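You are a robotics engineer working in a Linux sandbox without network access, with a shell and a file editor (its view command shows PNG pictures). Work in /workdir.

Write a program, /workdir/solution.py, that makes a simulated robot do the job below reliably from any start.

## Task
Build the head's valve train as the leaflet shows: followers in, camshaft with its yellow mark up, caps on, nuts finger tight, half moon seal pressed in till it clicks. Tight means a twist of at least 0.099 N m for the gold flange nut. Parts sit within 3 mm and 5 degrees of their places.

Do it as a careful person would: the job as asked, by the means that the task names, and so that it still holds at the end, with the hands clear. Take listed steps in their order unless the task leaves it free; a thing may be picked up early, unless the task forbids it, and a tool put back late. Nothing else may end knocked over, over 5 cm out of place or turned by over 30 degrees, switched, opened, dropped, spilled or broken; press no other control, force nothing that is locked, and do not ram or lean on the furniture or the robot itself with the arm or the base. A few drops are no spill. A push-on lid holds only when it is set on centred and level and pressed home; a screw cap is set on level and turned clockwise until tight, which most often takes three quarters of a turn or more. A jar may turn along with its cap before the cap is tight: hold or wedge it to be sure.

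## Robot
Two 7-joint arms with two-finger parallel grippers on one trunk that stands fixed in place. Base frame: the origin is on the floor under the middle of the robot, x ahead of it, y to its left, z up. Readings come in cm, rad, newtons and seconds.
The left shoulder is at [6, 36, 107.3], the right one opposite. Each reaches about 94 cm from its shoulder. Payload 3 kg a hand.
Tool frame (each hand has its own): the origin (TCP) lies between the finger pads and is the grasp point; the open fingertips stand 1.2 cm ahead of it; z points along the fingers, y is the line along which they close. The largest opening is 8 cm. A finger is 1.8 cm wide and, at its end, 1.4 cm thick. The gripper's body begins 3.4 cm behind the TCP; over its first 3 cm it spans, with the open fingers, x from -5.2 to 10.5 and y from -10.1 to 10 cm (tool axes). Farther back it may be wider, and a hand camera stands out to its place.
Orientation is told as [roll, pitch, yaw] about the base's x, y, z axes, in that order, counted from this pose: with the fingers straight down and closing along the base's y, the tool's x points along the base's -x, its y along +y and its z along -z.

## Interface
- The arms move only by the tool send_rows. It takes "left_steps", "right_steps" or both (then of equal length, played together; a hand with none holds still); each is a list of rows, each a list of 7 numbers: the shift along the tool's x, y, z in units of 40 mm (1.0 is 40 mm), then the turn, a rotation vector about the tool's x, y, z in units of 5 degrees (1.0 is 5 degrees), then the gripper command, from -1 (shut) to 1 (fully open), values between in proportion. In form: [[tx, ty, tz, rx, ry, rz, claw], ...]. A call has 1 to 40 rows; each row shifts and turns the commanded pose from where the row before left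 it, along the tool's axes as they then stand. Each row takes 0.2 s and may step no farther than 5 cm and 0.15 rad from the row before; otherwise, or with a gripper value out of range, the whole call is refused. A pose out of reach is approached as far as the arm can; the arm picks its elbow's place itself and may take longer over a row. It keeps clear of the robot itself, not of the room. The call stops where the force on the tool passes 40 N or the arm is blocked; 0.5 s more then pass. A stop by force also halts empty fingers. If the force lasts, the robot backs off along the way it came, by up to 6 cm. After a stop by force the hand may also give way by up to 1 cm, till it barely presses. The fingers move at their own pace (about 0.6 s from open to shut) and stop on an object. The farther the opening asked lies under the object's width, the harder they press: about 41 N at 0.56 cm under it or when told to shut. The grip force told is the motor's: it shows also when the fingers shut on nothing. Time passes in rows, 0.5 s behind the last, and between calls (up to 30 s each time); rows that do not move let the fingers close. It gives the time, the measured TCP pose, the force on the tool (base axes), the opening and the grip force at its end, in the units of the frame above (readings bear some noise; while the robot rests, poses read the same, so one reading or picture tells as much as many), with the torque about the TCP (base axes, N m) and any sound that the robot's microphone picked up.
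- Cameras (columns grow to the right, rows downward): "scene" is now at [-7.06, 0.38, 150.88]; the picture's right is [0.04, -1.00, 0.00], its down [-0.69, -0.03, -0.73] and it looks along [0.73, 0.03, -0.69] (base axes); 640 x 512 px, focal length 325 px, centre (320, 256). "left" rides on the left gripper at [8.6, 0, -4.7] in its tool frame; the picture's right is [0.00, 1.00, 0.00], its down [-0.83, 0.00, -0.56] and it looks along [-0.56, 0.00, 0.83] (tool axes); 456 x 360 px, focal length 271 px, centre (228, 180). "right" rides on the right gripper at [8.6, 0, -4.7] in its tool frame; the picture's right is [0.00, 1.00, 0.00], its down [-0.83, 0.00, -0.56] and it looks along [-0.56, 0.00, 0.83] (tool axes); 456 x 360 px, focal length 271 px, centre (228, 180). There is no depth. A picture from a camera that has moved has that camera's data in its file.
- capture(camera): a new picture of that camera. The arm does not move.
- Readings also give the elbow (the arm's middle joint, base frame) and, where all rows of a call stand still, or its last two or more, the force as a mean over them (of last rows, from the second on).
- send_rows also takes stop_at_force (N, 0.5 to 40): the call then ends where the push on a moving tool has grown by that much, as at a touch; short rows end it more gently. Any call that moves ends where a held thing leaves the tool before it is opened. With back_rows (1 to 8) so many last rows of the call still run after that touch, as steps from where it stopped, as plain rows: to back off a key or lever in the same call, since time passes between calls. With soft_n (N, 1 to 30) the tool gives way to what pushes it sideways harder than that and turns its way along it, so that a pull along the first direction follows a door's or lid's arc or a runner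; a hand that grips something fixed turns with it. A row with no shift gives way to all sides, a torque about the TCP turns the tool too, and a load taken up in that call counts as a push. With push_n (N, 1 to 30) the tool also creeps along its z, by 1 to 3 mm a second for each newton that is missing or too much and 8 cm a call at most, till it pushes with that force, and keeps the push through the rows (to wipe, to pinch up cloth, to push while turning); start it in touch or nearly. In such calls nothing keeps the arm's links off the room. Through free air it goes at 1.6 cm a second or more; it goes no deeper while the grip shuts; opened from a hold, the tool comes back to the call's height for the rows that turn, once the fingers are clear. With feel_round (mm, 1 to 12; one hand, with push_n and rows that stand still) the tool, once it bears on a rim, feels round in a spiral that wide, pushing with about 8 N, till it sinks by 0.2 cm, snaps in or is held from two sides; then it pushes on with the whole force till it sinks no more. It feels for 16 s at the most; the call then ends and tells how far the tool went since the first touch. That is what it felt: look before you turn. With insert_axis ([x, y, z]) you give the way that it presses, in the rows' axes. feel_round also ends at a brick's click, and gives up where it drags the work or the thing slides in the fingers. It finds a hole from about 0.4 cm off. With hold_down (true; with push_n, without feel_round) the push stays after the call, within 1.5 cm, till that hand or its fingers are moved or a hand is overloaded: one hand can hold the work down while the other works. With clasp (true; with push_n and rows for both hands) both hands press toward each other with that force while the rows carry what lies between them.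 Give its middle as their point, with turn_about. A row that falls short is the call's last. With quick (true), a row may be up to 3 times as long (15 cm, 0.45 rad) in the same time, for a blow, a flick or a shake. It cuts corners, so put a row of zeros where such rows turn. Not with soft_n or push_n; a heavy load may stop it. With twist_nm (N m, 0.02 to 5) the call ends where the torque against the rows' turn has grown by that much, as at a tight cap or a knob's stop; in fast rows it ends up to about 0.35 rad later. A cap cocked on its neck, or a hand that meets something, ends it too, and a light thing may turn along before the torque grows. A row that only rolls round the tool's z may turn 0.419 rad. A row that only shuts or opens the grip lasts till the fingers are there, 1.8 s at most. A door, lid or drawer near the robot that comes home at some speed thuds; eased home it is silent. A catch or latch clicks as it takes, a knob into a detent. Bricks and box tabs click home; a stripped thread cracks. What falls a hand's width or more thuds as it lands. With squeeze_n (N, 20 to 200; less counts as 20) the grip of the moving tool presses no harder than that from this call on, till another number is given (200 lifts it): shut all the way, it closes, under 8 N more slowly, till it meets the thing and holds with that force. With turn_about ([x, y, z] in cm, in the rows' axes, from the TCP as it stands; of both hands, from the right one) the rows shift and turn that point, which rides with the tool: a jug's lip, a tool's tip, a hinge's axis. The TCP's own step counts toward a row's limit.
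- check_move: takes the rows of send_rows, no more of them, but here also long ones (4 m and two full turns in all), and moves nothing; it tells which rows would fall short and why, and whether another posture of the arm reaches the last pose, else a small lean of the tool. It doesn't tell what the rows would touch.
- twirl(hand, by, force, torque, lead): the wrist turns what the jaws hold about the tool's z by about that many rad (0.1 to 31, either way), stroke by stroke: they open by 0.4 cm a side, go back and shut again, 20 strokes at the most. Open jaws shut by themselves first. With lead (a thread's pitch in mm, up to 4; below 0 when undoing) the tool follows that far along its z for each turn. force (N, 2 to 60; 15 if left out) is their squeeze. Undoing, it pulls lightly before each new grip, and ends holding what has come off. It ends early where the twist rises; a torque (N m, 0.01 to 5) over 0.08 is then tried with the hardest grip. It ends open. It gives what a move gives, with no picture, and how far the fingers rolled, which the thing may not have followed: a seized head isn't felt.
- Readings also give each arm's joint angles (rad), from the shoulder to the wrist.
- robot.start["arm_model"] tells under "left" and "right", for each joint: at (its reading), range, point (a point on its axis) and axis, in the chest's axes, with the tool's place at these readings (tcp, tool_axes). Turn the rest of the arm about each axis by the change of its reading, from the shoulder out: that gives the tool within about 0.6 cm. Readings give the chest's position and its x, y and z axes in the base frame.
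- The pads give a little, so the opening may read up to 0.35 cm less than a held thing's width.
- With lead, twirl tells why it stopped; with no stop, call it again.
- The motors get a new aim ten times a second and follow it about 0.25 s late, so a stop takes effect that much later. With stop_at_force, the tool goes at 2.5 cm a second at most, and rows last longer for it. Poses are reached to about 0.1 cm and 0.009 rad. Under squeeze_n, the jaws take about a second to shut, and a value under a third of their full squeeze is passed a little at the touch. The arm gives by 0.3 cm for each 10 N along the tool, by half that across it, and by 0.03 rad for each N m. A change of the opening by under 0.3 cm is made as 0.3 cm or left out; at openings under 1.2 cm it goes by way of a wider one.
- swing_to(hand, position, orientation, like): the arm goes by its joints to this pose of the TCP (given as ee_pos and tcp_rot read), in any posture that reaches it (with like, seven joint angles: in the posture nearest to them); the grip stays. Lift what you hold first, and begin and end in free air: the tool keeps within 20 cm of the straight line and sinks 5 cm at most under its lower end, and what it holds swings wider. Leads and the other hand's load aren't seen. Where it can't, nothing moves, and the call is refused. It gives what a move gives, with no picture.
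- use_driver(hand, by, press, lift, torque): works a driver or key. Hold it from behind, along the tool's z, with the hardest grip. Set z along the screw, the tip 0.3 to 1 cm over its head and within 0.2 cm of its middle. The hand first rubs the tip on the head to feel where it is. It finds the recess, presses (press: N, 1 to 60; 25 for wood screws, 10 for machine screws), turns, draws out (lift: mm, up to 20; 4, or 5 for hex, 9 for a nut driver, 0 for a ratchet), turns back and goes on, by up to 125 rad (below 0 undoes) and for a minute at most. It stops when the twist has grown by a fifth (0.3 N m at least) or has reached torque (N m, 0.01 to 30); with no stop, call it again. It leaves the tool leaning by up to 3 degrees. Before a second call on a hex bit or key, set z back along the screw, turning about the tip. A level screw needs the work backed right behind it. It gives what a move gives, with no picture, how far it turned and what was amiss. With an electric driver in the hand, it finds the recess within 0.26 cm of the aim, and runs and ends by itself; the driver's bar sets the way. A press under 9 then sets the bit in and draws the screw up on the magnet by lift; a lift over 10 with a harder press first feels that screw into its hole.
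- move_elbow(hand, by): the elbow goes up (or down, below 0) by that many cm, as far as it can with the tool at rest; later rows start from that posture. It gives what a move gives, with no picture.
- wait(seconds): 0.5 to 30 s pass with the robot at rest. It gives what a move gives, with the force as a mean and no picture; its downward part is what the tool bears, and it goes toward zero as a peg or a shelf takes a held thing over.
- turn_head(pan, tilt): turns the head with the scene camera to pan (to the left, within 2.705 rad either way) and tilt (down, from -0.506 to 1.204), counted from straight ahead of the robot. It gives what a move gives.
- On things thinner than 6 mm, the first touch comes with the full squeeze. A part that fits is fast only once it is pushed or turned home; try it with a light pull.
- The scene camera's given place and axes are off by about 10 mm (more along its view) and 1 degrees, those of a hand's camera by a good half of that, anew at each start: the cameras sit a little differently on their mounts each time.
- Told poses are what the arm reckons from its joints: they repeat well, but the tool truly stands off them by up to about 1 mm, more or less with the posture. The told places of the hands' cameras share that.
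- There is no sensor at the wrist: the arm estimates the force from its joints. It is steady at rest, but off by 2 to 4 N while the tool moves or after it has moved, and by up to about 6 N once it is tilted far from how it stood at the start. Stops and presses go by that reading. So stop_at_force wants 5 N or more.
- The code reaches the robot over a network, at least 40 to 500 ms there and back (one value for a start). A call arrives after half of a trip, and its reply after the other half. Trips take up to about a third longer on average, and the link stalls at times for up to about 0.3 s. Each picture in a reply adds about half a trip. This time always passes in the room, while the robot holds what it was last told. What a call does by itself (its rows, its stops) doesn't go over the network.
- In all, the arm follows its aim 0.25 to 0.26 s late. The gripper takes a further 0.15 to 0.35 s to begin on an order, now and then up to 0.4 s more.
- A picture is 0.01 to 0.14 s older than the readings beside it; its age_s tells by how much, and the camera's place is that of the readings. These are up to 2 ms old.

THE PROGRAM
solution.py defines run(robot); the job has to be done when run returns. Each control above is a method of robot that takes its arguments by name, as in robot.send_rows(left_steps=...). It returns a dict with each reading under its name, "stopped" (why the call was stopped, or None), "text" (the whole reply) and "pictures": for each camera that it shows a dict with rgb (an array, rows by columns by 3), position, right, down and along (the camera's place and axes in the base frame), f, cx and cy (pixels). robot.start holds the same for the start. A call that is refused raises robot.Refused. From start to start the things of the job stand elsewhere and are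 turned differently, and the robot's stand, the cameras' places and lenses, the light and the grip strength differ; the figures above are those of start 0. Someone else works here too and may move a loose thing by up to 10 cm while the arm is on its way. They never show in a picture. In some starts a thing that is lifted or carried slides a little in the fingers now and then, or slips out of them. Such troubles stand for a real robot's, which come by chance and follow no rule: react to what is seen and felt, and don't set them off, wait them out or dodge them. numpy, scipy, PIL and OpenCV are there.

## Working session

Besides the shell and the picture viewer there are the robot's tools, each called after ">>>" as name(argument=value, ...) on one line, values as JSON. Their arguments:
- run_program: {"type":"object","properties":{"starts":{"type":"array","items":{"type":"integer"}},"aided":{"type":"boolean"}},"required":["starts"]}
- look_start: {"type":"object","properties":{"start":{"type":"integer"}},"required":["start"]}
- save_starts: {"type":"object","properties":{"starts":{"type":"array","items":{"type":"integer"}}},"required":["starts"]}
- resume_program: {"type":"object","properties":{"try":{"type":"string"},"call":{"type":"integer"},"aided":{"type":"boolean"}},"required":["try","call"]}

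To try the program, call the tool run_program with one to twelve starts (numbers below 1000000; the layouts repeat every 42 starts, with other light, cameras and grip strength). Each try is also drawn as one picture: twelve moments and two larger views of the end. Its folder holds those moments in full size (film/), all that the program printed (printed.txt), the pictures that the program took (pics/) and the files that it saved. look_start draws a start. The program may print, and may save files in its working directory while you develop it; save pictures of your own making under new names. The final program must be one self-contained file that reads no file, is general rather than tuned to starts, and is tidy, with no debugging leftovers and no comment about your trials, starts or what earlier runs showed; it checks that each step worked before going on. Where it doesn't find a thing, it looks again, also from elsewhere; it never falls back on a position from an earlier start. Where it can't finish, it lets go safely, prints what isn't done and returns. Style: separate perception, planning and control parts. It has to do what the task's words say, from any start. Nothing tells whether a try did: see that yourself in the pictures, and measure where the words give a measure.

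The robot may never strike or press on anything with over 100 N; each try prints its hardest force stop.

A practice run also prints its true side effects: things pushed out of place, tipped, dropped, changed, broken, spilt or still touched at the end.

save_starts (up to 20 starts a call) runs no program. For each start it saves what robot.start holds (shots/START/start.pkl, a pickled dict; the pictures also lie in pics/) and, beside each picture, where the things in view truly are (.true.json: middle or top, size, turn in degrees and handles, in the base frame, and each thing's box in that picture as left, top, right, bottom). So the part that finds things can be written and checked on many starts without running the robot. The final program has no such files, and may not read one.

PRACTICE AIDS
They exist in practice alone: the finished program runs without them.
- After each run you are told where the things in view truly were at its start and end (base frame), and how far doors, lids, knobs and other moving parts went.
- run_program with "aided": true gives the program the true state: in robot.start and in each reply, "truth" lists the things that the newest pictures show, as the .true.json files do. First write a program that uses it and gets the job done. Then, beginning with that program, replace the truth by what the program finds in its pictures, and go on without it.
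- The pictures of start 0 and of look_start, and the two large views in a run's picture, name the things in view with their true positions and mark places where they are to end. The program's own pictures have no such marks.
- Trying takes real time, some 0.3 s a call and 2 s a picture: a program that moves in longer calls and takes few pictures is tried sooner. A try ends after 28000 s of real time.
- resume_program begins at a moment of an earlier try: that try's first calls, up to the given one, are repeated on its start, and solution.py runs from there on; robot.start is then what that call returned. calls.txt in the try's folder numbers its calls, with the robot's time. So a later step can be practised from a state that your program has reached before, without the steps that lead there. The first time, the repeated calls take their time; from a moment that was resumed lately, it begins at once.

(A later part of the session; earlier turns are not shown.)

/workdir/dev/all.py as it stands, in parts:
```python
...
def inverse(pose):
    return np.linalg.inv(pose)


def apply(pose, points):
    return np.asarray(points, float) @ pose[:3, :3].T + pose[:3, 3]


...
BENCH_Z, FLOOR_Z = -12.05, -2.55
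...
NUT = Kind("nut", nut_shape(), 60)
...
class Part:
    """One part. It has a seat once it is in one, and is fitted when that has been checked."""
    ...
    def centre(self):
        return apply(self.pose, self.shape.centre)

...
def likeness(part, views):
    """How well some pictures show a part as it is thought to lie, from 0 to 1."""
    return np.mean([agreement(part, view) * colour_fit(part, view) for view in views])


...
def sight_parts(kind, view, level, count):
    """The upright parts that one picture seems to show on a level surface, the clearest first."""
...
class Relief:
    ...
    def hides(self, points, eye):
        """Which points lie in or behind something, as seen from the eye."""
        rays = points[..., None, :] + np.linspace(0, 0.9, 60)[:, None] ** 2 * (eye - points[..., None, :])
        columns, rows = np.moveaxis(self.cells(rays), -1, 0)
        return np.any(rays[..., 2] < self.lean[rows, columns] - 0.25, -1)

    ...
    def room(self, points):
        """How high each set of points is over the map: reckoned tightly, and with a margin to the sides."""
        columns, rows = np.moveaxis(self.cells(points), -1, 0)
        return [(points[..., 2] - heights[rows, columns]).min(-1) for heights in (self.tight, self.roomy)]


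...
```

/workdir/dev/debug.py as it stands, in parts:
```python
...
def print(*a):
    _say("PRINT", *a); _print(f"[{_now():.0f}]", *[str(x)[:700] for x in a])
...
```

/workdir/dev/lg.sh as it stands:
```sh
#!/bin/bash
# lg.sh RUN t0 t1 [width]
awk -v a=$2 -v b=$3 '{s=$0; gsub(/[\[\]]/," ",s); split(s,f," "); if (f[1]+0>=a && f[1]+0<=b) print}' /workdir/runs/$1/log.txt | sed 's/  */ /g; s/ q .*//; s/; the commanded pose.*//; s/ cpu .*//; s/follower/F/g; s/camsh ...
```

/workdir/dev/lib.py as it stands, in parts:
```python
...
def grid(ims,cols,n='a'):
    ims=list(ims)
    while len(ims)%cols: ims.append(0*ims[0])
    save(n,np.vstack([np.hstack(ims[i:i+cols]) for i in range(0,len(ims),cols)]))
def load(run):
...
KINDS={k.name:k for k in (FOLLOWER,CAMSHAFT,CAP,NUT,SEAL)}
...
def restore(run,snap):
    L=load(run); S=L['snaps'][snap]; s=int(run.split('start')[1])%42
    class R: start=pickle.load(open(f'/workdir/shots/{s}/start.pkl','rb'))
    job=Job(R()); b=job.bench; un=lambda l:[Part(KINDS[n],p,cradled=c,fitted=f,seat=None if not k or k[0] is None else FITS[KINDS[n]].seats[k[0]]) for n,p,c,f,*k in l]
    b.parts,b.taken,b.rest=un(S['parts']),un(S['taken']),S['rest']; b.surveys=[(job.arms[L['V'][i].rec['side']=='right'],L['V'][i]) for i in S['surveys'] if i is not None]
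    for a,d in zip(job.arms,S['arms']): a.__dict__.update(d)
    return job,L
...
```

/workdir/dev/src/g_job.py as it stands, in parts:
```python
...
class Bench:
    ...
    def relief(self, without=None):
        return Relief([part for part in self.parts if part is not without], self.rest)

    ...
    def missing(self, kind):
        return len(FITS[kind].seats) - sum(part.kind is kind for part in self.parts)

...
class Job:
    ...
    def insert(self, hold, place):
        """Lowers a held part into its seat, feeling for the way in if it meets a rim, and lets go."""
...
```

```bash
cd /workdir/runs; for s in 4 8 13 26 15 19 22 24 33; do echo == $s; grep -E "DROP .* from|IDENT.*TRUE \['|NOWAY|PRINT|> move.*last=False" 036_start$s/log.txt | grep -v "forced drop" | sed 's/  */ /g; s/\[ /[/g; s/PRINT //' | cut -c1-175 | head -16; done
```

```text
== 4
[226.5] DROP cap from [-9.08 -25.24 -10.21] at [-9.14 -25.21 7.6 ]
[271.1] IDENT cap [-9.41 -25.17 -10.07] [31, 32, 33, 34, 35] -> [-9.19 -25.28 -10.28] tilt 0 TRUE ['[-9.26 -25.26 -10.33] tilt 0']
[557.0] DROP nut from [-17.93 -30.24 -10.84] at [-17.86 -30.27 6.43]
[615.5] IDENT nut [-18.54 -25.59 -10.05] [58, 59, 60, 61, 62] -> [-19.11 -21.96 -11.04] tilt 0 TRUE ['[-18.36 -25.69 -10.83] tilt 0']
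[655.5] IDENT nut [-18.91 -17.18 -11.02] [63, 64, 65, 66, 67] -> [-18.36 -20.18 -11.38] tilt 90 TRUE ['[-18.65 -21.14 -10.76] tilt 0']
[933.2] IDENT nut [-2.59 -1.3 -1.54] [95, 96, 97, 98, 99] -> [-1.37 1.13 0.91] tilt 115 TRUE ['[-2.39 0.01 3.24] tilt 0']
[1130.7] IDENT nut [-2.75 -3.52 -1.51] [122, 123, 124, 125, 126] -> None TRUE ['[-2.39 0.01 3.24] tilt 0']
[1393.9] STUCK DEV: not recovered
[1423.7] > move seal(6.55 -24.27 -9.56 | 2.6 0.0 0.0) Leg[right take(6.55 -24.27 -8.71 | -87.4 18.0 6.0) leave(-17.58 -0.76 -8.57 | 150.0 18.0 6.0) last=False w=3.35 cost=9.73
[1448.9] DROP seal from [6.55 -24.27 -10.4 ] at [-8.21 -7.35 7.1 ]
[2027.5] IDENT seal [2.37 -25.1 -10.19] [207, 208, 209, 210, 211] -> [1.89 -26.01 -10.79] tilt 90 TRUE ['[1.85 -26.01 -10.73] tilt 90']
[2027.5] > move seal(1.52 -26.76 -10.79 | -26.2 0.0 90.0) Leg[right take(1.64 -26.53 -9.83 | 63.8 -25.0 0.0) leave(-4.49 -25.68 -9.41 | -90.0 45.0 0.0) last=False w=3.35 cost=
[2097.2] IDENT seal [-4.5 -24.99 -10.41] [214, 215, 216, 217, 218] -> [-4.46 -25.38 -10.54] tilt 0 TRUE ['[-4.46 -25.34 -10.53] tilt 0']
[2130.5] > move seal(-4.48 -25.42 -9.62 | -0.1 0.0 0.0) Leg[right take(-4.48 -25.27 -8.87 | 89.9 -0.0 0.0) leave(-17.45 -0.68 -8.67 | 30.0 -0.0 0.0) last=False w=3.35 cost=2.1
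[2144.0] DROP seal from [-4.48 -25.42 -10.46] at [-4.46 -25.22 5.82]
[2195.3] IDENT seal [-4.62 -25.36 -10.41] [223, 224, 225, 226, 227] -> [-4.46 -25.43 -10.52] tilt 0 TRUE ['[-4.46 -25.44 -10.53] tilt 0']
== 8
[247.0] DROP cap from [-2.21 -25.16 -10.05] at [-0.98 -20.95 7.95]
[294.6] IDENT cap [-1.77 -23.53 -10.17] [34, 35, 36, 37, 38] -> [-1.52 -23.55 -10.18] tilt 0 TRUE ['[-1.58 -23.56 -10.38] tilt 0']
[294.6] > move cap(2.10 -24.80 -11.10 | 94.4 0.0 0.0) Leg[right take(2.29 -27.20 -9.75 | 114.4 -0.0 0.0) leave(-17.49 -0.99 -9.68 | 0.0 -0.0 0.0) last=False w=1.6 cost=4.66]
[337.0] something is in the way at the cap
[391.1] IDENT cap [2.06 -24.81 -9.95] [40, 41, 42, 43, 44] -> [2.42 -24.8 -10.15] tilt 0 TRUE ['[-1.58 -23.56 -10.38] tilt 0', '[2.42 -24.76 -10.38] tilt 0']
[439.5] > move cap(2.38 -24.76 -11.17 | 94.0 0.0 0.0) Leg[right take(2.54 -27.17 -9.74 | 94.0 -5.0 0.0) leave(-17.32 -0.61 -9.61 | -30.0 -5.0 0.0) last=False w=1.6 cost=2.19]
[497.1] IDENT cap [-15.2 -1.81 -10.19] [49, 50, 51, 52, 53] -> [-15.16 -1.8 -10.16] tilt 0 TRUE ['[-15.2 -1.76 -10.28] tilt 0']
[673.4] DROP nut from [-11.41 -25.68 -10.73] at [-5.72 -13.76 6.16]
[1366.4] STUCK DEV: not recovered
[1417.0] > move seal(8.90 -24.37 -9.30 | 4.1 0.0 0.0) Leg[right take(8.90 -24.37 -8.79 | 170.1 12.0 -18.0) leave(-17.14 -1.83 -8.85 | 46.0 12.0 -18.0) last=False w=1.3 cost=17
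[1432.3] something is in the way at the seal
[1460.8] IDENT seal [8.91 -24.47 -9.74] [162, 163, 164, 165, 166] -> [8.97 -24.39 -10.14] tilt 0 TRUE ['[8.82 -24.25 -10.48] tilt 0']
[1501.5] > move seal(8.95 -24.36 -9.29 | 3.6 0.0 0.0) Leg[right take(8.95 -24.36 -8.78 | -10.4 -12.0 18.0) leave(-16.15 -21.58 -9.11 | 46.0 -12.0 18.0) last=False w=1.3 cost=1
[1515.7] DROP seal from [8.95 -24.36 -10.13] at [8.95 -24.3 -0.23]
[1540.8] IDENT seal [10.52 -17.02 -10.23] [171, 172, 173, 174, 175] -> [10.43 -18.94 -10.62] tilt 90 TRUE ['[10.12 -18.75 -10.78] tilt 90']
[1540.8] NOWAY [seal(10.10 -19.71 -10.62 | -23.0 0.0 90.0)]
== 13
[247.8] DROP cap from [1.6 -25.58 -10.22] at [1.6 -25.57 7.74]
[299.7] IDENT cap [1.41 -25.71 -10.15] [34, 35, 36, 37, 38] -> [1.62 -25.7 -10.23] tilt 0 TRUE ['[1.55 -25.73 -10.35] tilt 0']
[535.4] DROP nut from [-16.74 -24.46 -10.75] at [-16.74 -24.43 0.95]
[588.6] IDENT nut [-17. -24.45 -10.4 ] [57, 58, 59, 60, 61] -> [-16.75 -24.49 -10.81] tilt 0 TRUE ['[-16.75 -24.59 -10.85] tilt 0']
[618.8] DROP nut from [-16.47 -19.98 -10.74] at [-8.79 -13.28 6.45]
[667.3] IDENT nut [-10.35 -12.35 -11.9 ] [66, 67, 68, 69, 70] -> [-10.26 -12.24 -11.59] tilt 180 TRUE ['[-10.19 -12.37 -11.65] tilt 0']
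[667.3] NOWAY [nut(-10.26 -12.24 -11.04 | 44.7 0.0 180.0)]
[667.3] no way to bring the nut to its place
[729.4] IDENT nut [-16.8 -24.47 -10.11] [72, 73, 74, 75, 76] -> [-16.7 -23.94 -9.91] tilt 180 TRUE ['[-16.75 -24.59 -10.85] tilt 0']
[893.6] IDENT nut [-10.25 -12.27 -11.68] [93, 94, 95, 96, 97] -> [-10.23 -12.26 -11.76] tilt 0 TRUE ['[-10.19 -12.37 -11.65] tilt 0']
[945.6] > move seal(8.13 -26.04 -9.43 | -3.5 0.0 0.0) Leg[right take(8.13 -26.04 -8.92 | 176.5 12.0 -9.0) leave(-16.47 -19.98 -9.11 | 60.0 12.0 -9.0) last=False w=1.3 cost=8.7
[961.1] DROP seal from [8.13 -26.04 -10.27] at [1.6 -23.83 1.2 ]
[1058.7] IDENT seal [5.79 -16.72 -10.26] [112, 113, 114, 115, 116] -> [6. -16.5 -11.47] tilt 0 TRUE ['[5.93 -16.52 -11.35] tilt 0']
[2376.3] NOWAY [seal(6.00 -16.50 -10.64 | 148.2 0.0 0.0)]
[2376.3] STUCK DEV: no way
[2376.3] stopped: DEV: no way
== 26
[204.5] DROP cap from [-6.7 -23.04 -10.11] at [-6.69 -23.03 0.35]
[260.1] IDENT cap [-6.9 -22.96 -10.06] [30, 31, 32, 33, 34] -> [-6.64 -23.03 -10.16] tilt 0 TRUE ['[-6.65 -23.02 -10.28] tilt 0']
[452.3] > move cap(2.50 -23.03 -11.15 | 89.7 0.0 0.0) Leg[right take(2.50 -23.03 -8.85 | 89.7 -0.0 -3.0) leave(-14.00 -0.63 -8.74 | 0.0 -0.0 -3.0) last=False w=1.6 cost=4.81]
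[590.0] the nut is not where it was
[636.1] IDENT nut [-11.47 -27.42 -10.03] [57, 58, 59, 60, 61] -> [-11.23 -27.51 -10.73] tilt 0 TRUE ['[-11.44 -27.47 -10.8 ] tilt 0', '[-11.25 -27.52 -10.78] tilt 0']
[662.6] DROP nut from [-11.25 -27.55 -10.6 ] at [-11.21 -27.52 4.38]
[708.7] IDENT nut [-11.32 -27.44 -10.33] [66, 67, 68, 69, 70] -> [-11.1 -27.52 -10.78] tilt 0 TRUE ['[-11.34 -27.47 -10.8 ] tilt 0', '[-11.15 -27.52 -10.78] tilt 0']
[736.9] DROP nut from [-11.12 -27.56 -10.57] at [-7.94 -21.48 6.18]
[781.2] IDENT nut [-9.09 -23.86 -10.25] [75, 76, 77, 78, 79] -> [-8.83 -23.85 -10.76] tilt 0 TRUE ['[-11.25 -23.02 -10.78] tilt 0', '[-8.85 -23.82 -10.78] tilt 0']
[809.6] DROP nut from [-15.92 -22.96 -10.71] at [-15.9 -22.93 -2.75]
[862.0] IDENT nut [-9.13 -23.81 -10.04] [84, 85, 86, 87, 88] -> [-11.26 -23.02 -10.74] tilt 0 TRUE ['[-11.25 -23.02 -10.78] tilt 0', '[-8.85 -23.82 -10.78] tilt 0']
[953.6] > move seal(8.95 -23.00 -9.36 | -0.0 0.0 0.0) Leg[right take(8.95 -23.00 -8.85 | -14.0 -12.0 21.0) leave(-15.92 -22.96 -9.08 | 46.0 -12.0 21.0) last=False w=1.3 cost=1
[968.6] DROP seal from [8.95 -23. -10.19] at [8.96 -22.97 -0.15]
[996.1] NOWAY [seal(10.42 -17.79 -11.69 | -133.6 0.0 90.0)]
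[996.1] no way to bring the seal to its place
[1249.8] NOWAY [seal(-4.93 -13.52 -0.04 | 89.4 0.0 0.0)]
== 15
[227.1] DROP cap from [-9.29 -26.66 -10.1 ] at [-4.21 -16.55 7.43]
[286.9] IDENT cap [-9.11 -18.25 -10.62] [30, 31, 32, 33, 34] -> [-8.91 -18.41 -10.71] tilt 171 TRUE ['[-8.84 -18.32 -10.66] tilt 170']
[286.9] > move cap(-8.90 -18.24 -9.66 | 42.6 6.4 173.5) Leg[right take(-10.67 -20.05 -10.57 | 43.3 -5.0 -0.0) leave(-17.54 -4.15 -5.73 | 120.0 50.0 0.0) last=False w=1.6 cost=
[328.7] something is in the way at the cap
[393.8] IDENT cap [-9.2 -18.01 -11.13] [36, 37, 38, 39, 40] -> [-8.9 -18.39 -10.72] tilt 170 TRUE ['[-8.94 -18.32 -10.66] tilt 170']
[393.8] > move cap(-8.90 -18.21 -9.67 | 42.6 6.8 173.3) Leg[right take(-10.69 -20.08 -10.43 | 63.4 -20.0 0.0) leave(-18.99 -3.49 -5.34 | 90.0 50.0 0.0) last=False w=1.6 cost=2
[436.1] something is in the way at the cap
[556.9] IDENT cap [-9.34 -18.57 -9.76] [47, 48, 49, 50, 51] -> [-13. -19.43 -10.46] tilt 0 TRUE ['[-8.94 -18.32 -10.66] tilt 170']
[1024.3] IDENT cap [-8.61 -15.54 -9.78] [80, 81, 82, 83, 84] -> [-5.45 -14.95 -10.99] tilt 0 TRUE ['[-9.17 -18.25 -10.67] tilt 170']
[1743.9] STUCK DEV: not recovered
[1936.6] DROP nut from [-13.89 -26.33 -10.69] at [-13.94 -26.32 6.1 ]
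[1936.6] STUCK DEV: cpu
[1936.6] stopped: DEV: cpu
[1941.3] not done: 6 x nut
[1941.3] not done: 1 x seal
== 19
[193.6] DROP cap from [-9.87 -26.51 -10.13] at [-4.62 -16.57 7.59]
[246.5] IDENT cap [-8.95 -17.74 -9.76] [30, 31, 32, 33, 34] -> [-9.29 -21.08 -10.26] tilt 90 TRUE ['[-9.38 -21.03 -10.47] tilt 90']
[246.5] > move cap(-10.35 -21.01 -10.26 | 86.2 0.0 90.0) Leg[right take(-9.35 -21.08 -9.45 | -173.8 0.0 0.0) leave(-15.94 -1.20 -8.83 | 120.0 50.0 0.0) last=False w=6.7 cost=1
[337.7] IDENT cap [-15.59 -1.74 -9.43] [37, 38, 39, 40, 41] -> [-15.08 -2.74 -10.28] tilt 90 TRUE ['[-15.1 -2.8 -10.45] tilt 90']
[483.9] IDENT cap [-12.39 -2.94 -8.79] [48, 49, 50, 51, 52] -> [-15.08 -2.73 -10.31] tilt 90 TRUE ['[-15.1 -2.8 -10.45] tilt 90']
[483.9] > move cap(-15.48 -1.75 -10.31 | 22.1 0.0 90.0) Leg[left take(-15.11 -2.68 -9.69 | 22.1 -5.0 0.0) leave(-15.57 -1.71 -9.30 | 0.0 -0.0 0.0) last=False w=2.0 cost=14.77]
[528.1] the fingers did not get the cap properly
[635.7] IDENT cap [-12.31 -2.27 -8.8 ] [59, 60, 61, 62, 63] -> [-15.31 -1.97 -10.39] tilt 90 TRUE ['[-15.28 -2.03 -10.47] tilt 90']
[635.7] > move cap(-15.71 -0.99 -10.39 | 22.7 0.0 90.0) Leg[left take(-17.54 -2.84 -9.58 | 22.7 -0.0 0.0) leave(-18.02 -1.71 -9.41 | 0.0 -0.0 0.0) last=False w=2.0 cost=15.21]
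[740.5] IDENT cap [-15.61 -1.72 -10.4 ] [66, 67, 68, 69, 70] -> [-15.59 -1.77 -10.25] tilt 90 TRUE ['[-15.6 -1.79 -10.45] tilt 90']
[2003.8] > move cap(-15.60 -0.71 -10.25 | 0.6 0.0 90.0) Leg[left take(-17.99 -1.73 -9.70 | 0.6 0.0 0.0) leave(-18.02 -1.71 -9.67 | 0.0 -0.0 0.0) last=False w=2.0 cost=14.71]
[2062.8] STUCK DEV: cpu
[2062.8] stopped: DEV: cpu
[2071.0] not done: 3 x cap
[2071.0] not done: 6 x nut
[2071.0] not done: 1 x seal
== 22
[207.0] DROP cap from [-8.17 -26.69 -10.11] at [-6.19 -22.83 7.57]
[263.1] IDENT cap [-7.13 -24.97 -9.98] [30, 31, 32, 33, 34] -> [-7.15 -25.04 -10.18] tilt 0 TRUE ['[-7.17 -24.96 -10.33] tilt 0', '[-3.57 -26.67 -10.33] tilt 0']
[363.6] > move cap(-3.56 -26.68 -11.21 | 89.1 0.0 0.0) Leg[right take(-3.60 -29.08 -9.86 | 89.1 -0.0 0.0) leave(-17.96 -3.22 -9.64 | 0.0 -0.0 0.0) last=False w=1.6 cost=2.14]
[383.2] the part left the fingers
[430.6] IDENT cap [-15.32 -3.08 -10.45] [43, 44, 45, 46, 47] -> [-15.36 -3.14 -10.2 ] tilt 0 TRUE ['[-15.41 -3.14 -10.23] tilt 0']
[539.5] the cap is not where it was
[590.9] IDENT cap [-9.03 -27.42 -10.19] [55, 56, 57, 58, 59] -> [-9.05 -27.51 -10.2 ] tilt 0 TRUE ['[-9.08 -27.45 -10.33] tilt 0']
[730.4] DROP nut from [-17.29 -21.9 -10.69] at [-14.47 -19.6 6.37]
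[799.5] IDENT nut [-15.85 -20.84 -10.27] [73, 74, 75, 76, 77] -> [-15.93 -20.82 -10.89] tilt 0 TRUE ['[-15.85 -20.88 -10.66] tilt 0', '[-12.55 -21.99 -10.66] tilt 0']
[864.7] > move seal(7.53 -26.91 -9.41 | -1.0 0.0 0.0) Leg[right take(7.53 -26.91 -8.84 | 179.0 18.0 -3.0) leave(-17.73 2.69 -8.75 | 120.0 18.0 -3.0) last=False w=1.3 cost=5.99
[881.1] DROP seal from [7.53 -26.91 -10.25] at [7.48 -26.87 6.81]
[910.8] IDENT seal [7.6 -26.98 -10.67] [87, 88, 89, 90, 91] -> [7.52 -26.88 -10.38] tilt 0 TRUE ['[7.53 -26.9 -10.43] tilt 0']
[947.3] > move seal(7.51 -26.89 -9.39 | -1.2 0.0 0.0) Leg[right take(7.51 -26.89 -8.88 | 178.8 12.0 -6.0) leave(-17.73 2.69 -8.81 | 120.0 12.0 -6.0) last=False w=1.3 cost=7.26
[967.7] the part left the fingers
[1082.4] IDENT seal [-10.07 8.67 -10.19] [101, 102, 103, 104, 105] -> [-9.39 8.64 -11.21] tilt 180 TRUE ['[-9.28 8.61 -11.16] tilt 180']
[1082.4] NOWAY [seal(-9.39 8.64 -12.05 | 143.7 0.0 180.0)]
== 24
[192.2] DROP cap from [-10.22 -27.8 -10.14] at [-5.02 -18.15 7.43]
[253.4] IDENT cap [-5.02 -20.87 -9.79] [30, 31, 32, 33, 34] -> [-4.2 -20.35 -10.73] tilt 88 TRUE ['[-4.22 -20.31 -10.68] tilt 84']
[632.2] IDENT cap [-4.91 -17.74 -9.79] [57, 58, 59, 60, 61] -> [-4.18 -20.38 -10.67] tilt 84 TRUE ['[-4.23 -20.33 -10.65] tilt 84']
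[1396.8] > move cap(-5.05 -19.72 -10.77 | 53.5 5.5 87.8) Leg[right take(-5.67 -22.23 -10.54 | 53.7 -0.0 0.0) leave(-14.61 -16.69 -10.25 | 0.0 5.0 0.0) last=False w=2.0 cost=16
[1440.4] something is in the way at the cap
[1503.2] IDENT cap [-5.02 -20.35 -9.78] [122, 123, 124, 125, 126] -> [-4.22 -20.15 -10.93] tilt 90 TRUE ['[-4.22 -20.21 -10.68] tilt 84']
[1972.2] IDENT cap [-4.76 -17.78 -9.83] [160, 161, 162, 163, 164] -> [-4.23 -20.29 -10.66] tilt 85 TRUE ['[-4.23 -20.23 -10.65] tilt 84']
[2577.3] > move cap(-5.08 -19.67 -10.75 | 53.1 8.2 84.7) Leg[right take(-5.71 -22.18 -10.28 | 83.8 -10.0 0.0) leave(-19.08 -1.99 -5.79 | 90.0 40.0 -0.0) last=False w=2.0 cost=
[2625.5] something is in the way at the cap
[2625.5] STUCK DEV: cpu
[2625.5] stopped: DEV: cpu
[2631.5] not done: 3 x cap
[2631.5] not done: 6 x nut
[2631.5] not done: 1 x seal
== 33
[208.9] DROP cap from [-7.48 -26.78 -10.18] at [-3.94 -18.58 7.57]
[327.5] IDENT cap [-4.73 -20.52 -9.8 ] [35, 36, 37, 38, 39] -> [-4.54 -19.62 -10.42] tilt 10 TRUE ['[-4.55 -19.58 -10.42] tilt 10']
[478.9] > move cap(-4.63 -19.78 -11.47 | 72.4 9.9 1.7) Leg[right take(-5.24 -21.85 -9.97 | 72.1 -0.0 0.0) leave(-18.51 -0.65 -9.40 | -30.0 -5.0 0.0) last=False w=1.6 cost=3.54
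[551.5] IDENT cap [-16.42 -1.8 -9.88] [50, 51, 52, 53, 54] -> [-16.63 -1.7 -10.12] tilt 0 TRUE ['[-16.62 -1.67 -10.18] tilt 0']
[777.8] > move seal(8.18 -26.44 -9.48 | 2.0 0.0 0.0) Leg[right take(8.18 -26.44 -8.97 | -178.0 12.0 -6.0) leave(-18.36 -1.79 -8.81 | 30.0 12.0 -6.0) last=False w=1.3 cost=7.57
[794.8] DROP seal from [8.18 -26.44 -10.32] at [3.68 -20. 6.72]
[820.4] IDENT seal [9.07 -17.72 -10.2 ] [75, 76, 77, 78, 79] -> [9.51 -18. -11.47] tilt 90 TRUE ['[9.55 -17.97 -11.42] tilt 90']
[820.4] NOWAY [seal(9.90 -17.26 -11.47 | 152.0 -0.0 90.0)]
[820.4] no way to bring the seal to its place
[876.0] IDENT seal [9.11 -17.75 -10.19] [81, 82, 83, 84, 85] -> [9.5 -17.97 -11.23] tilt 90 TRUE ['[9.55 -17.97 -11.42] tilt 90']
[876.0] NOWAY [seal(9.90 -17.24 -11.23 | 151.3 0.0 90.0)]
[876.0] STUCK DEV: no way
[876.0] stopped: DEV: no way
[911.3] not done: 1 x seal
```

```bash
cd /workdir/dev; cat > /tmp/t5.py <<'E'
import sys; sys.path.insert(0,'/workdir/dev')
from lib import *
L=load('036_start4')
for i in range(50,70):
    r=L['views'][i]; print(i,round(r['time']),r['ctx'][-1:],[tuple(np.round(apply(inverse(r['origin']),t['centre']),1).tolist()) for t in r['truth'] if t['name']=='gold flange nut'])
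grid([np.clip(L['V'][i].rgb,0,255) for i in (53,55,56,57,58,63)],3)
E
python /tmp/t5.py; grep -E "inspect|IDENT cap" ../runs/036_start{19,24,33}/log.txt | grep -A1 "TRUE \['" | grep "< inspect" | cut -c1-150
```

```text
50 512 ['measure'] [(-18.6, -21.3, -10.8), (-18.4, -25.7, -10.8), (-18.0, -30.2, -10.8), (-14.0, -21.0, -10.8), (-13.8, -25.5, -10.8), (-13.4, -30.0, -10.8)]
51 514 ['measure'] [(-18.6, -21.3, -10.8), (-18.4, -25.7, -10.8), (-18.0, -30.2, -10.8), (-14.0, -21.0, -10.8), (-13.8, -25.5, -10.8), (-13.4, -30.0, -10.8)]
52 522 ['move'] [(-18.6, -21.3, -10.8), (-18.4, -25.7, -10.8), (-18.0, -30.2, -10.8), (-14.0, -21.0, -10.8), (-13.8, -25.5, -10.8), (-13.4, -30.0, -10.7)]
53 530 ['insert'] [(-18.6, -21.3, -10.8), (-18.4, -25.7, -10.8), (-18.0, -30.2, -10.8), (-14.0, -21.0, -10.8), (-13.8, -25.5, -10.8), (-2.5, -0.1, 4.6)]
54 542 ['measure'] [(-18.6, -21.3, -10.8), (-18.4, -25.7, -10.8), (-18.0, -30.2, -10.8), (-14.0, -21.0, -10.8), (-13.8, -25.5, -10.8), (-2.5, -0.0, 3.2)]
55 544 ['measure'] [(-18.6, -21.3, -10.8), (-18.4, -25.7, -10.8), (-18.0, -30.2, -10.8), (-14.0, -21.0, -10.8), (-13.8, -25.5, -10.8), (-2.5, -0.0, 3.2)]
56 551 ['move'] [(-18.6, -21.3, -10.8), (-18.4, -25.7, -10.8), (-18.0, -30.3, -10.7), (-14.0, -21.0, -10.8), (-13.8, -25.5, -10.8), (-2.5, -0.0, 3.2)]
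57 572 ['recover'] [(-18.7, -21.1, -10.8), (-18.5, -25.5, -10.8), (-18.1, -30.0, -10.8), (-14.1, -20.9, -10.8), (-13.9, -25.4, -10.8)]
58 589 ['inspect'] [(-18.6, -21.3, -10.8), (-18.4, -25.7, -10.8), (-17.9, -30.2, -10.8), (-14.0, -21.0, -10.8), (-13.8, -25.5, -10.8)]
59 595 ['inspect'] [(-18.6, -21.3, -10.8), (-18.4, -25.7, -10.8), (-17.9, -30.2, -10.8), (-14.0, -21.0, -10.8), (-13.8, -25.5, -10.8)]
60 603 ['inspect'] [(-18.6, -21.3, -10.8), (-18.4, -25.7, -10.8), (-17.9, -30.2, -10.8), (-14.0, -21.0, -10.8), (-13.8, -25.5, -10.8)]
61 611 ['inspect'] [(-18.6, -21.3, -10.8), (-18.4, -25.7, -10.8), (-17.9, -30.2, -10.8), (-14.0, -21.0, -10.8), (-13.8, -25.5, -10.8)]
62 616 ['inspect'] [(-18.6, -21.3, -10.8), (-18.4, -25.7, -10.8), (-17.9, -30.2, -10.8), (-14.0, -21.0, -10.8), (-13.8, -25.5, -10.8)]
63 625 ['inspect'] [(-18.6, -21.3, -10.8), (-18.4, -25.7, -10.8), (-17.9, -30.2, -10.8), (-14.0, -21.0, -10.8), (-13.8, -25.5, -10.8)]
64 632 ['inspect'] [(-18.6, -21.3, -10.8), (-18.4, -25.7, -10.8), (-17.9, -30.2, -10.8), (-14.0, -21.0, -10.8), (-13.8, -25.5, -10.8)]
65 650 ['inspect'] [(-18.7, -21.1, -10.8), (-18.5, -25.5, -10.8), (-18.1, -30.0, -10.8), (-14.1, -20.9, -10.8), (-13.9, -25.4, -10.8)]
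66 653 ['inspect'] [(-18.7, -21.1, -10.8), (-18.5, -25.5, -10.8), (-18.1, -30.0, -10.8), (-14.1, -20.9, -10.8), (-13.9, -25.4, -10.8)]
67 656 ['inspect'] [(-18.7, -21.1, -10.8), (-18.5, -25.5, -10.8), (-18.1, -30.0, -10.8), (-14.1, -20.9, -10.8), (-13.9, -25.4, -10.8)]
68 662 ['inspect'] [(-18.7, -21.1, -10.8), (-18.5, -25.5, -10.8), (-18.1, -30.0, -10.8), (-14.1, -20.9, -10.8), (-13.9, -25.4, -10.8)]
69 680 ['inspect'] []
../runs/036_start19/log.txt:[  246.5]      < inspect [1.157, cap(-10.35 -21.01 -10.26 | 86.2 0.0 90.0)] cpu 36.3
../runs/036_start19/log.txt:[  337.7]      < inspect [0.982, cap(-15.48 -1.75 -10.28 | 22.1 0.0 90.0)] cpu 38.9
../runs/036_start19/log.txt:[  483.9]      < inspect [1.044, cap(-15.48 -1.75 -10.31 | 22.1 0.0 90.0)] cpu 42.3
../runs/036_start19/log.txt:[  635.7]      < inspect [1.013, cap(-15.71 -0.99 -10.39 | 22.7 0.0 90.0)] cpu 42.0
../runs/036_start19/log.txt:[  740.5]      < inspect [0.962, cap(-15.60 -0.71 -10.25 | 0.6 0.0 90.0)] cpu 42.1
../runs/036_start24/log.txt:[  253.4]      < inspect [0.929, cap(-5.05 -19.72 -10.77 | 53.5 5.5 87.8)] cpu 34.1
../runs/036_start24/log.txt:[  632.2]      < inspect [0.859, cap(-5.04 -19.78 -10.79 | 54.3 8.4 83.9)] cpu 40.5
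../runs/036_start24/log.txt:[ 1503.2]      < inspect [0.809, cap(-5.06 -19.49 -10.93 | 51.7 0.0 90.0)] cpu 36.0
../runs/036_start24/log.txt:[ 1972.2]      < inspect [0.868, cap(-5.08 -19.67 -10.75 | 53.1 8.2 84.7)] cpu 34.2
../runs/036_start33/log.txt:[  327.5]      < inspect [1.218, cap(-4.63 -19.78 -11.47 | 72.4 9.9 1.7)] cpu 38.0
../runs/036_start33/log.txt:[  551.5]      < inspect [1.400, cap(-16.63 -1.70 -11.18 | 151.3 0.0 0.0)] cpu 42.1
```

View /workdir/view/a.png

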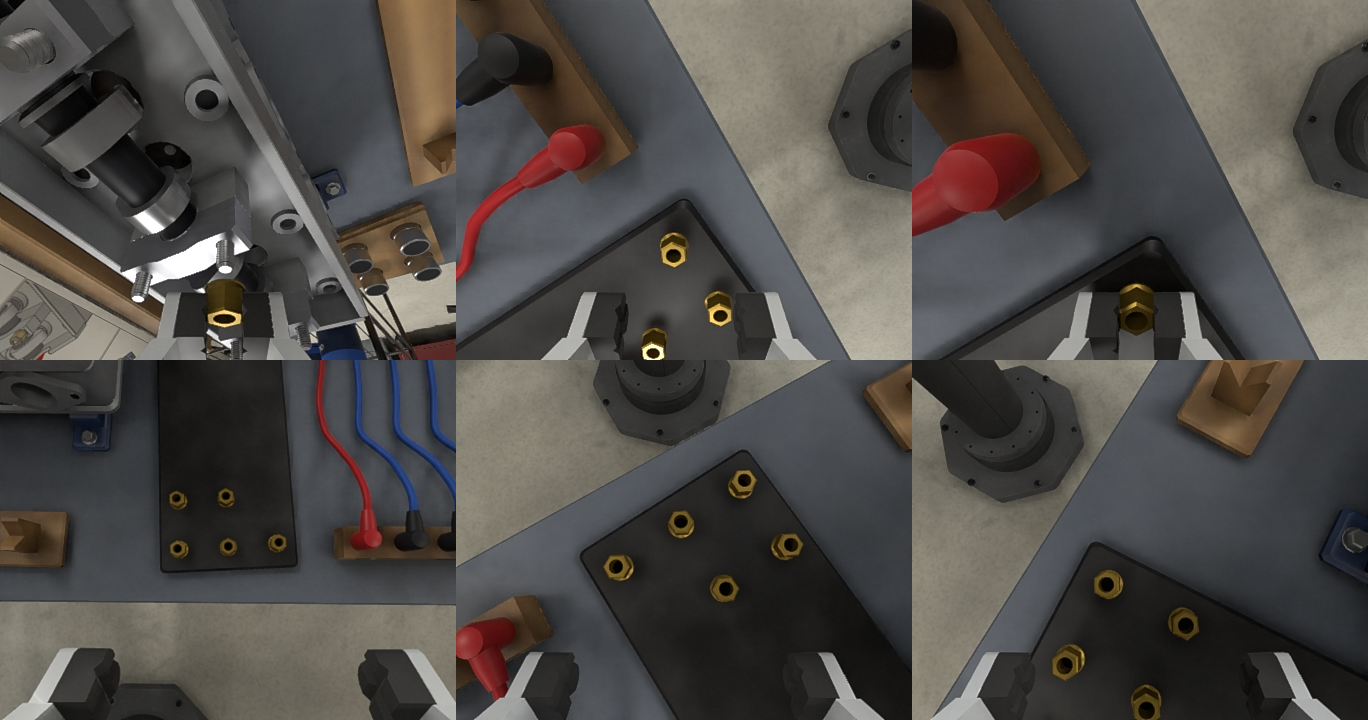

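```bash
cd /workdir/dev; ./lg.sh 036_start4 556 600 200 | head -20; cat > /tmp/t5.py <<'E'
import sys; sys.path.insert(0,'/workdir/dev')
from lib import *
job,L=restore('036_start4',6); b=job.bench; v=L['V'][57]
b.parts=[Part(KINDS[n],p,fitted=f) for n,p,f in v.rec['parts']]
print([(p.kind.name,p.centre.round(1)) for p in b.parts if p.kind is NUT], b.missing(NUT))
rel=b.relief()
for p in sight_parts(NUT,v,BENCH_Z+.6,18)[:8]:
    print(p.centre,round(likeness(p,[v]),2),rel.hides(p.core,v.eye).mean(),rel.room(p.centre[None])[0])
E
python /tmp/t5.py
```

```text
[ 557.0] DROP nut from [-17.9 -30.2 -10.84] at [-17.8 -30.2 6.43]
[ 557.0] PRINT forced drop
[ 557.0] DROP nut near [-17.8 -30.2 6.43]
[ 557.0] > recover nut [-17.8 -30.2 6.43] []
[ 571.6] look 57 left (-24.5 -25.9 5.2 | -179.7 41.8 0.1)
[ 571.6] likeness nut(-18.5 -25.5 -10.6 | 15.8 0 0.0) [view57] 0.59
[ 571.6] likeness nut(-18.1 -29.9 -10.3 | 55.1 0 0.0) [view57] 0.57
[ 571.6] > inspect nut [-18.5 -25.5 -10.05]
[ 588.9] look 58 right (-12.0 -29.2 -4.8 | -30.2 41.7 -0.1) true nut head [-13.7 -25.4 -10.83] tool [-1.4 2.4 6.76] yaw -87.0 tilt 0
[ 594.7] look 59 right (-22.0 -19.2 -4.8 | 119.9 41.9 -0.1) true nut head [-18.5 -21.2 -10.83] tool [-1.3 -1.9 6.84] yaw -87.0 tilt 0
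[('nut', array([-18.4, -25.6, -10.8])), ('nut', array([-14.1, -25.4,  -9.9])), ('nut', array([-18.8, -21.2, -10.2])), ('nut', array([-2.4, -0. ,  3.2])), ('nut', array([-14.3, -21. , -10. ]))] 1
[-18.539 -25.587 -10.054] 0.59 0.0 0.28306454138012604
[-18.175 -29.908  -9.844] 0.57 0.0 2.206089009197383
[-18.777 -21.273  -9.875] 0.56 0.39655172413793105 -0.18546797706586737
[-14.098 -25.35   -9.947] 0.53 0.4827586206896552 -0.5689064016131233
[-14.334 -21.016  -9.95 ] 0.52 0.603448275862069 -0.4577865853993597
[-16.761  -6.78  -11.657] 0.15 1.0 -3.869456679997219
[-18.854  -7.741 -11.145] 0.0 1.0 -3.356651685730565
```

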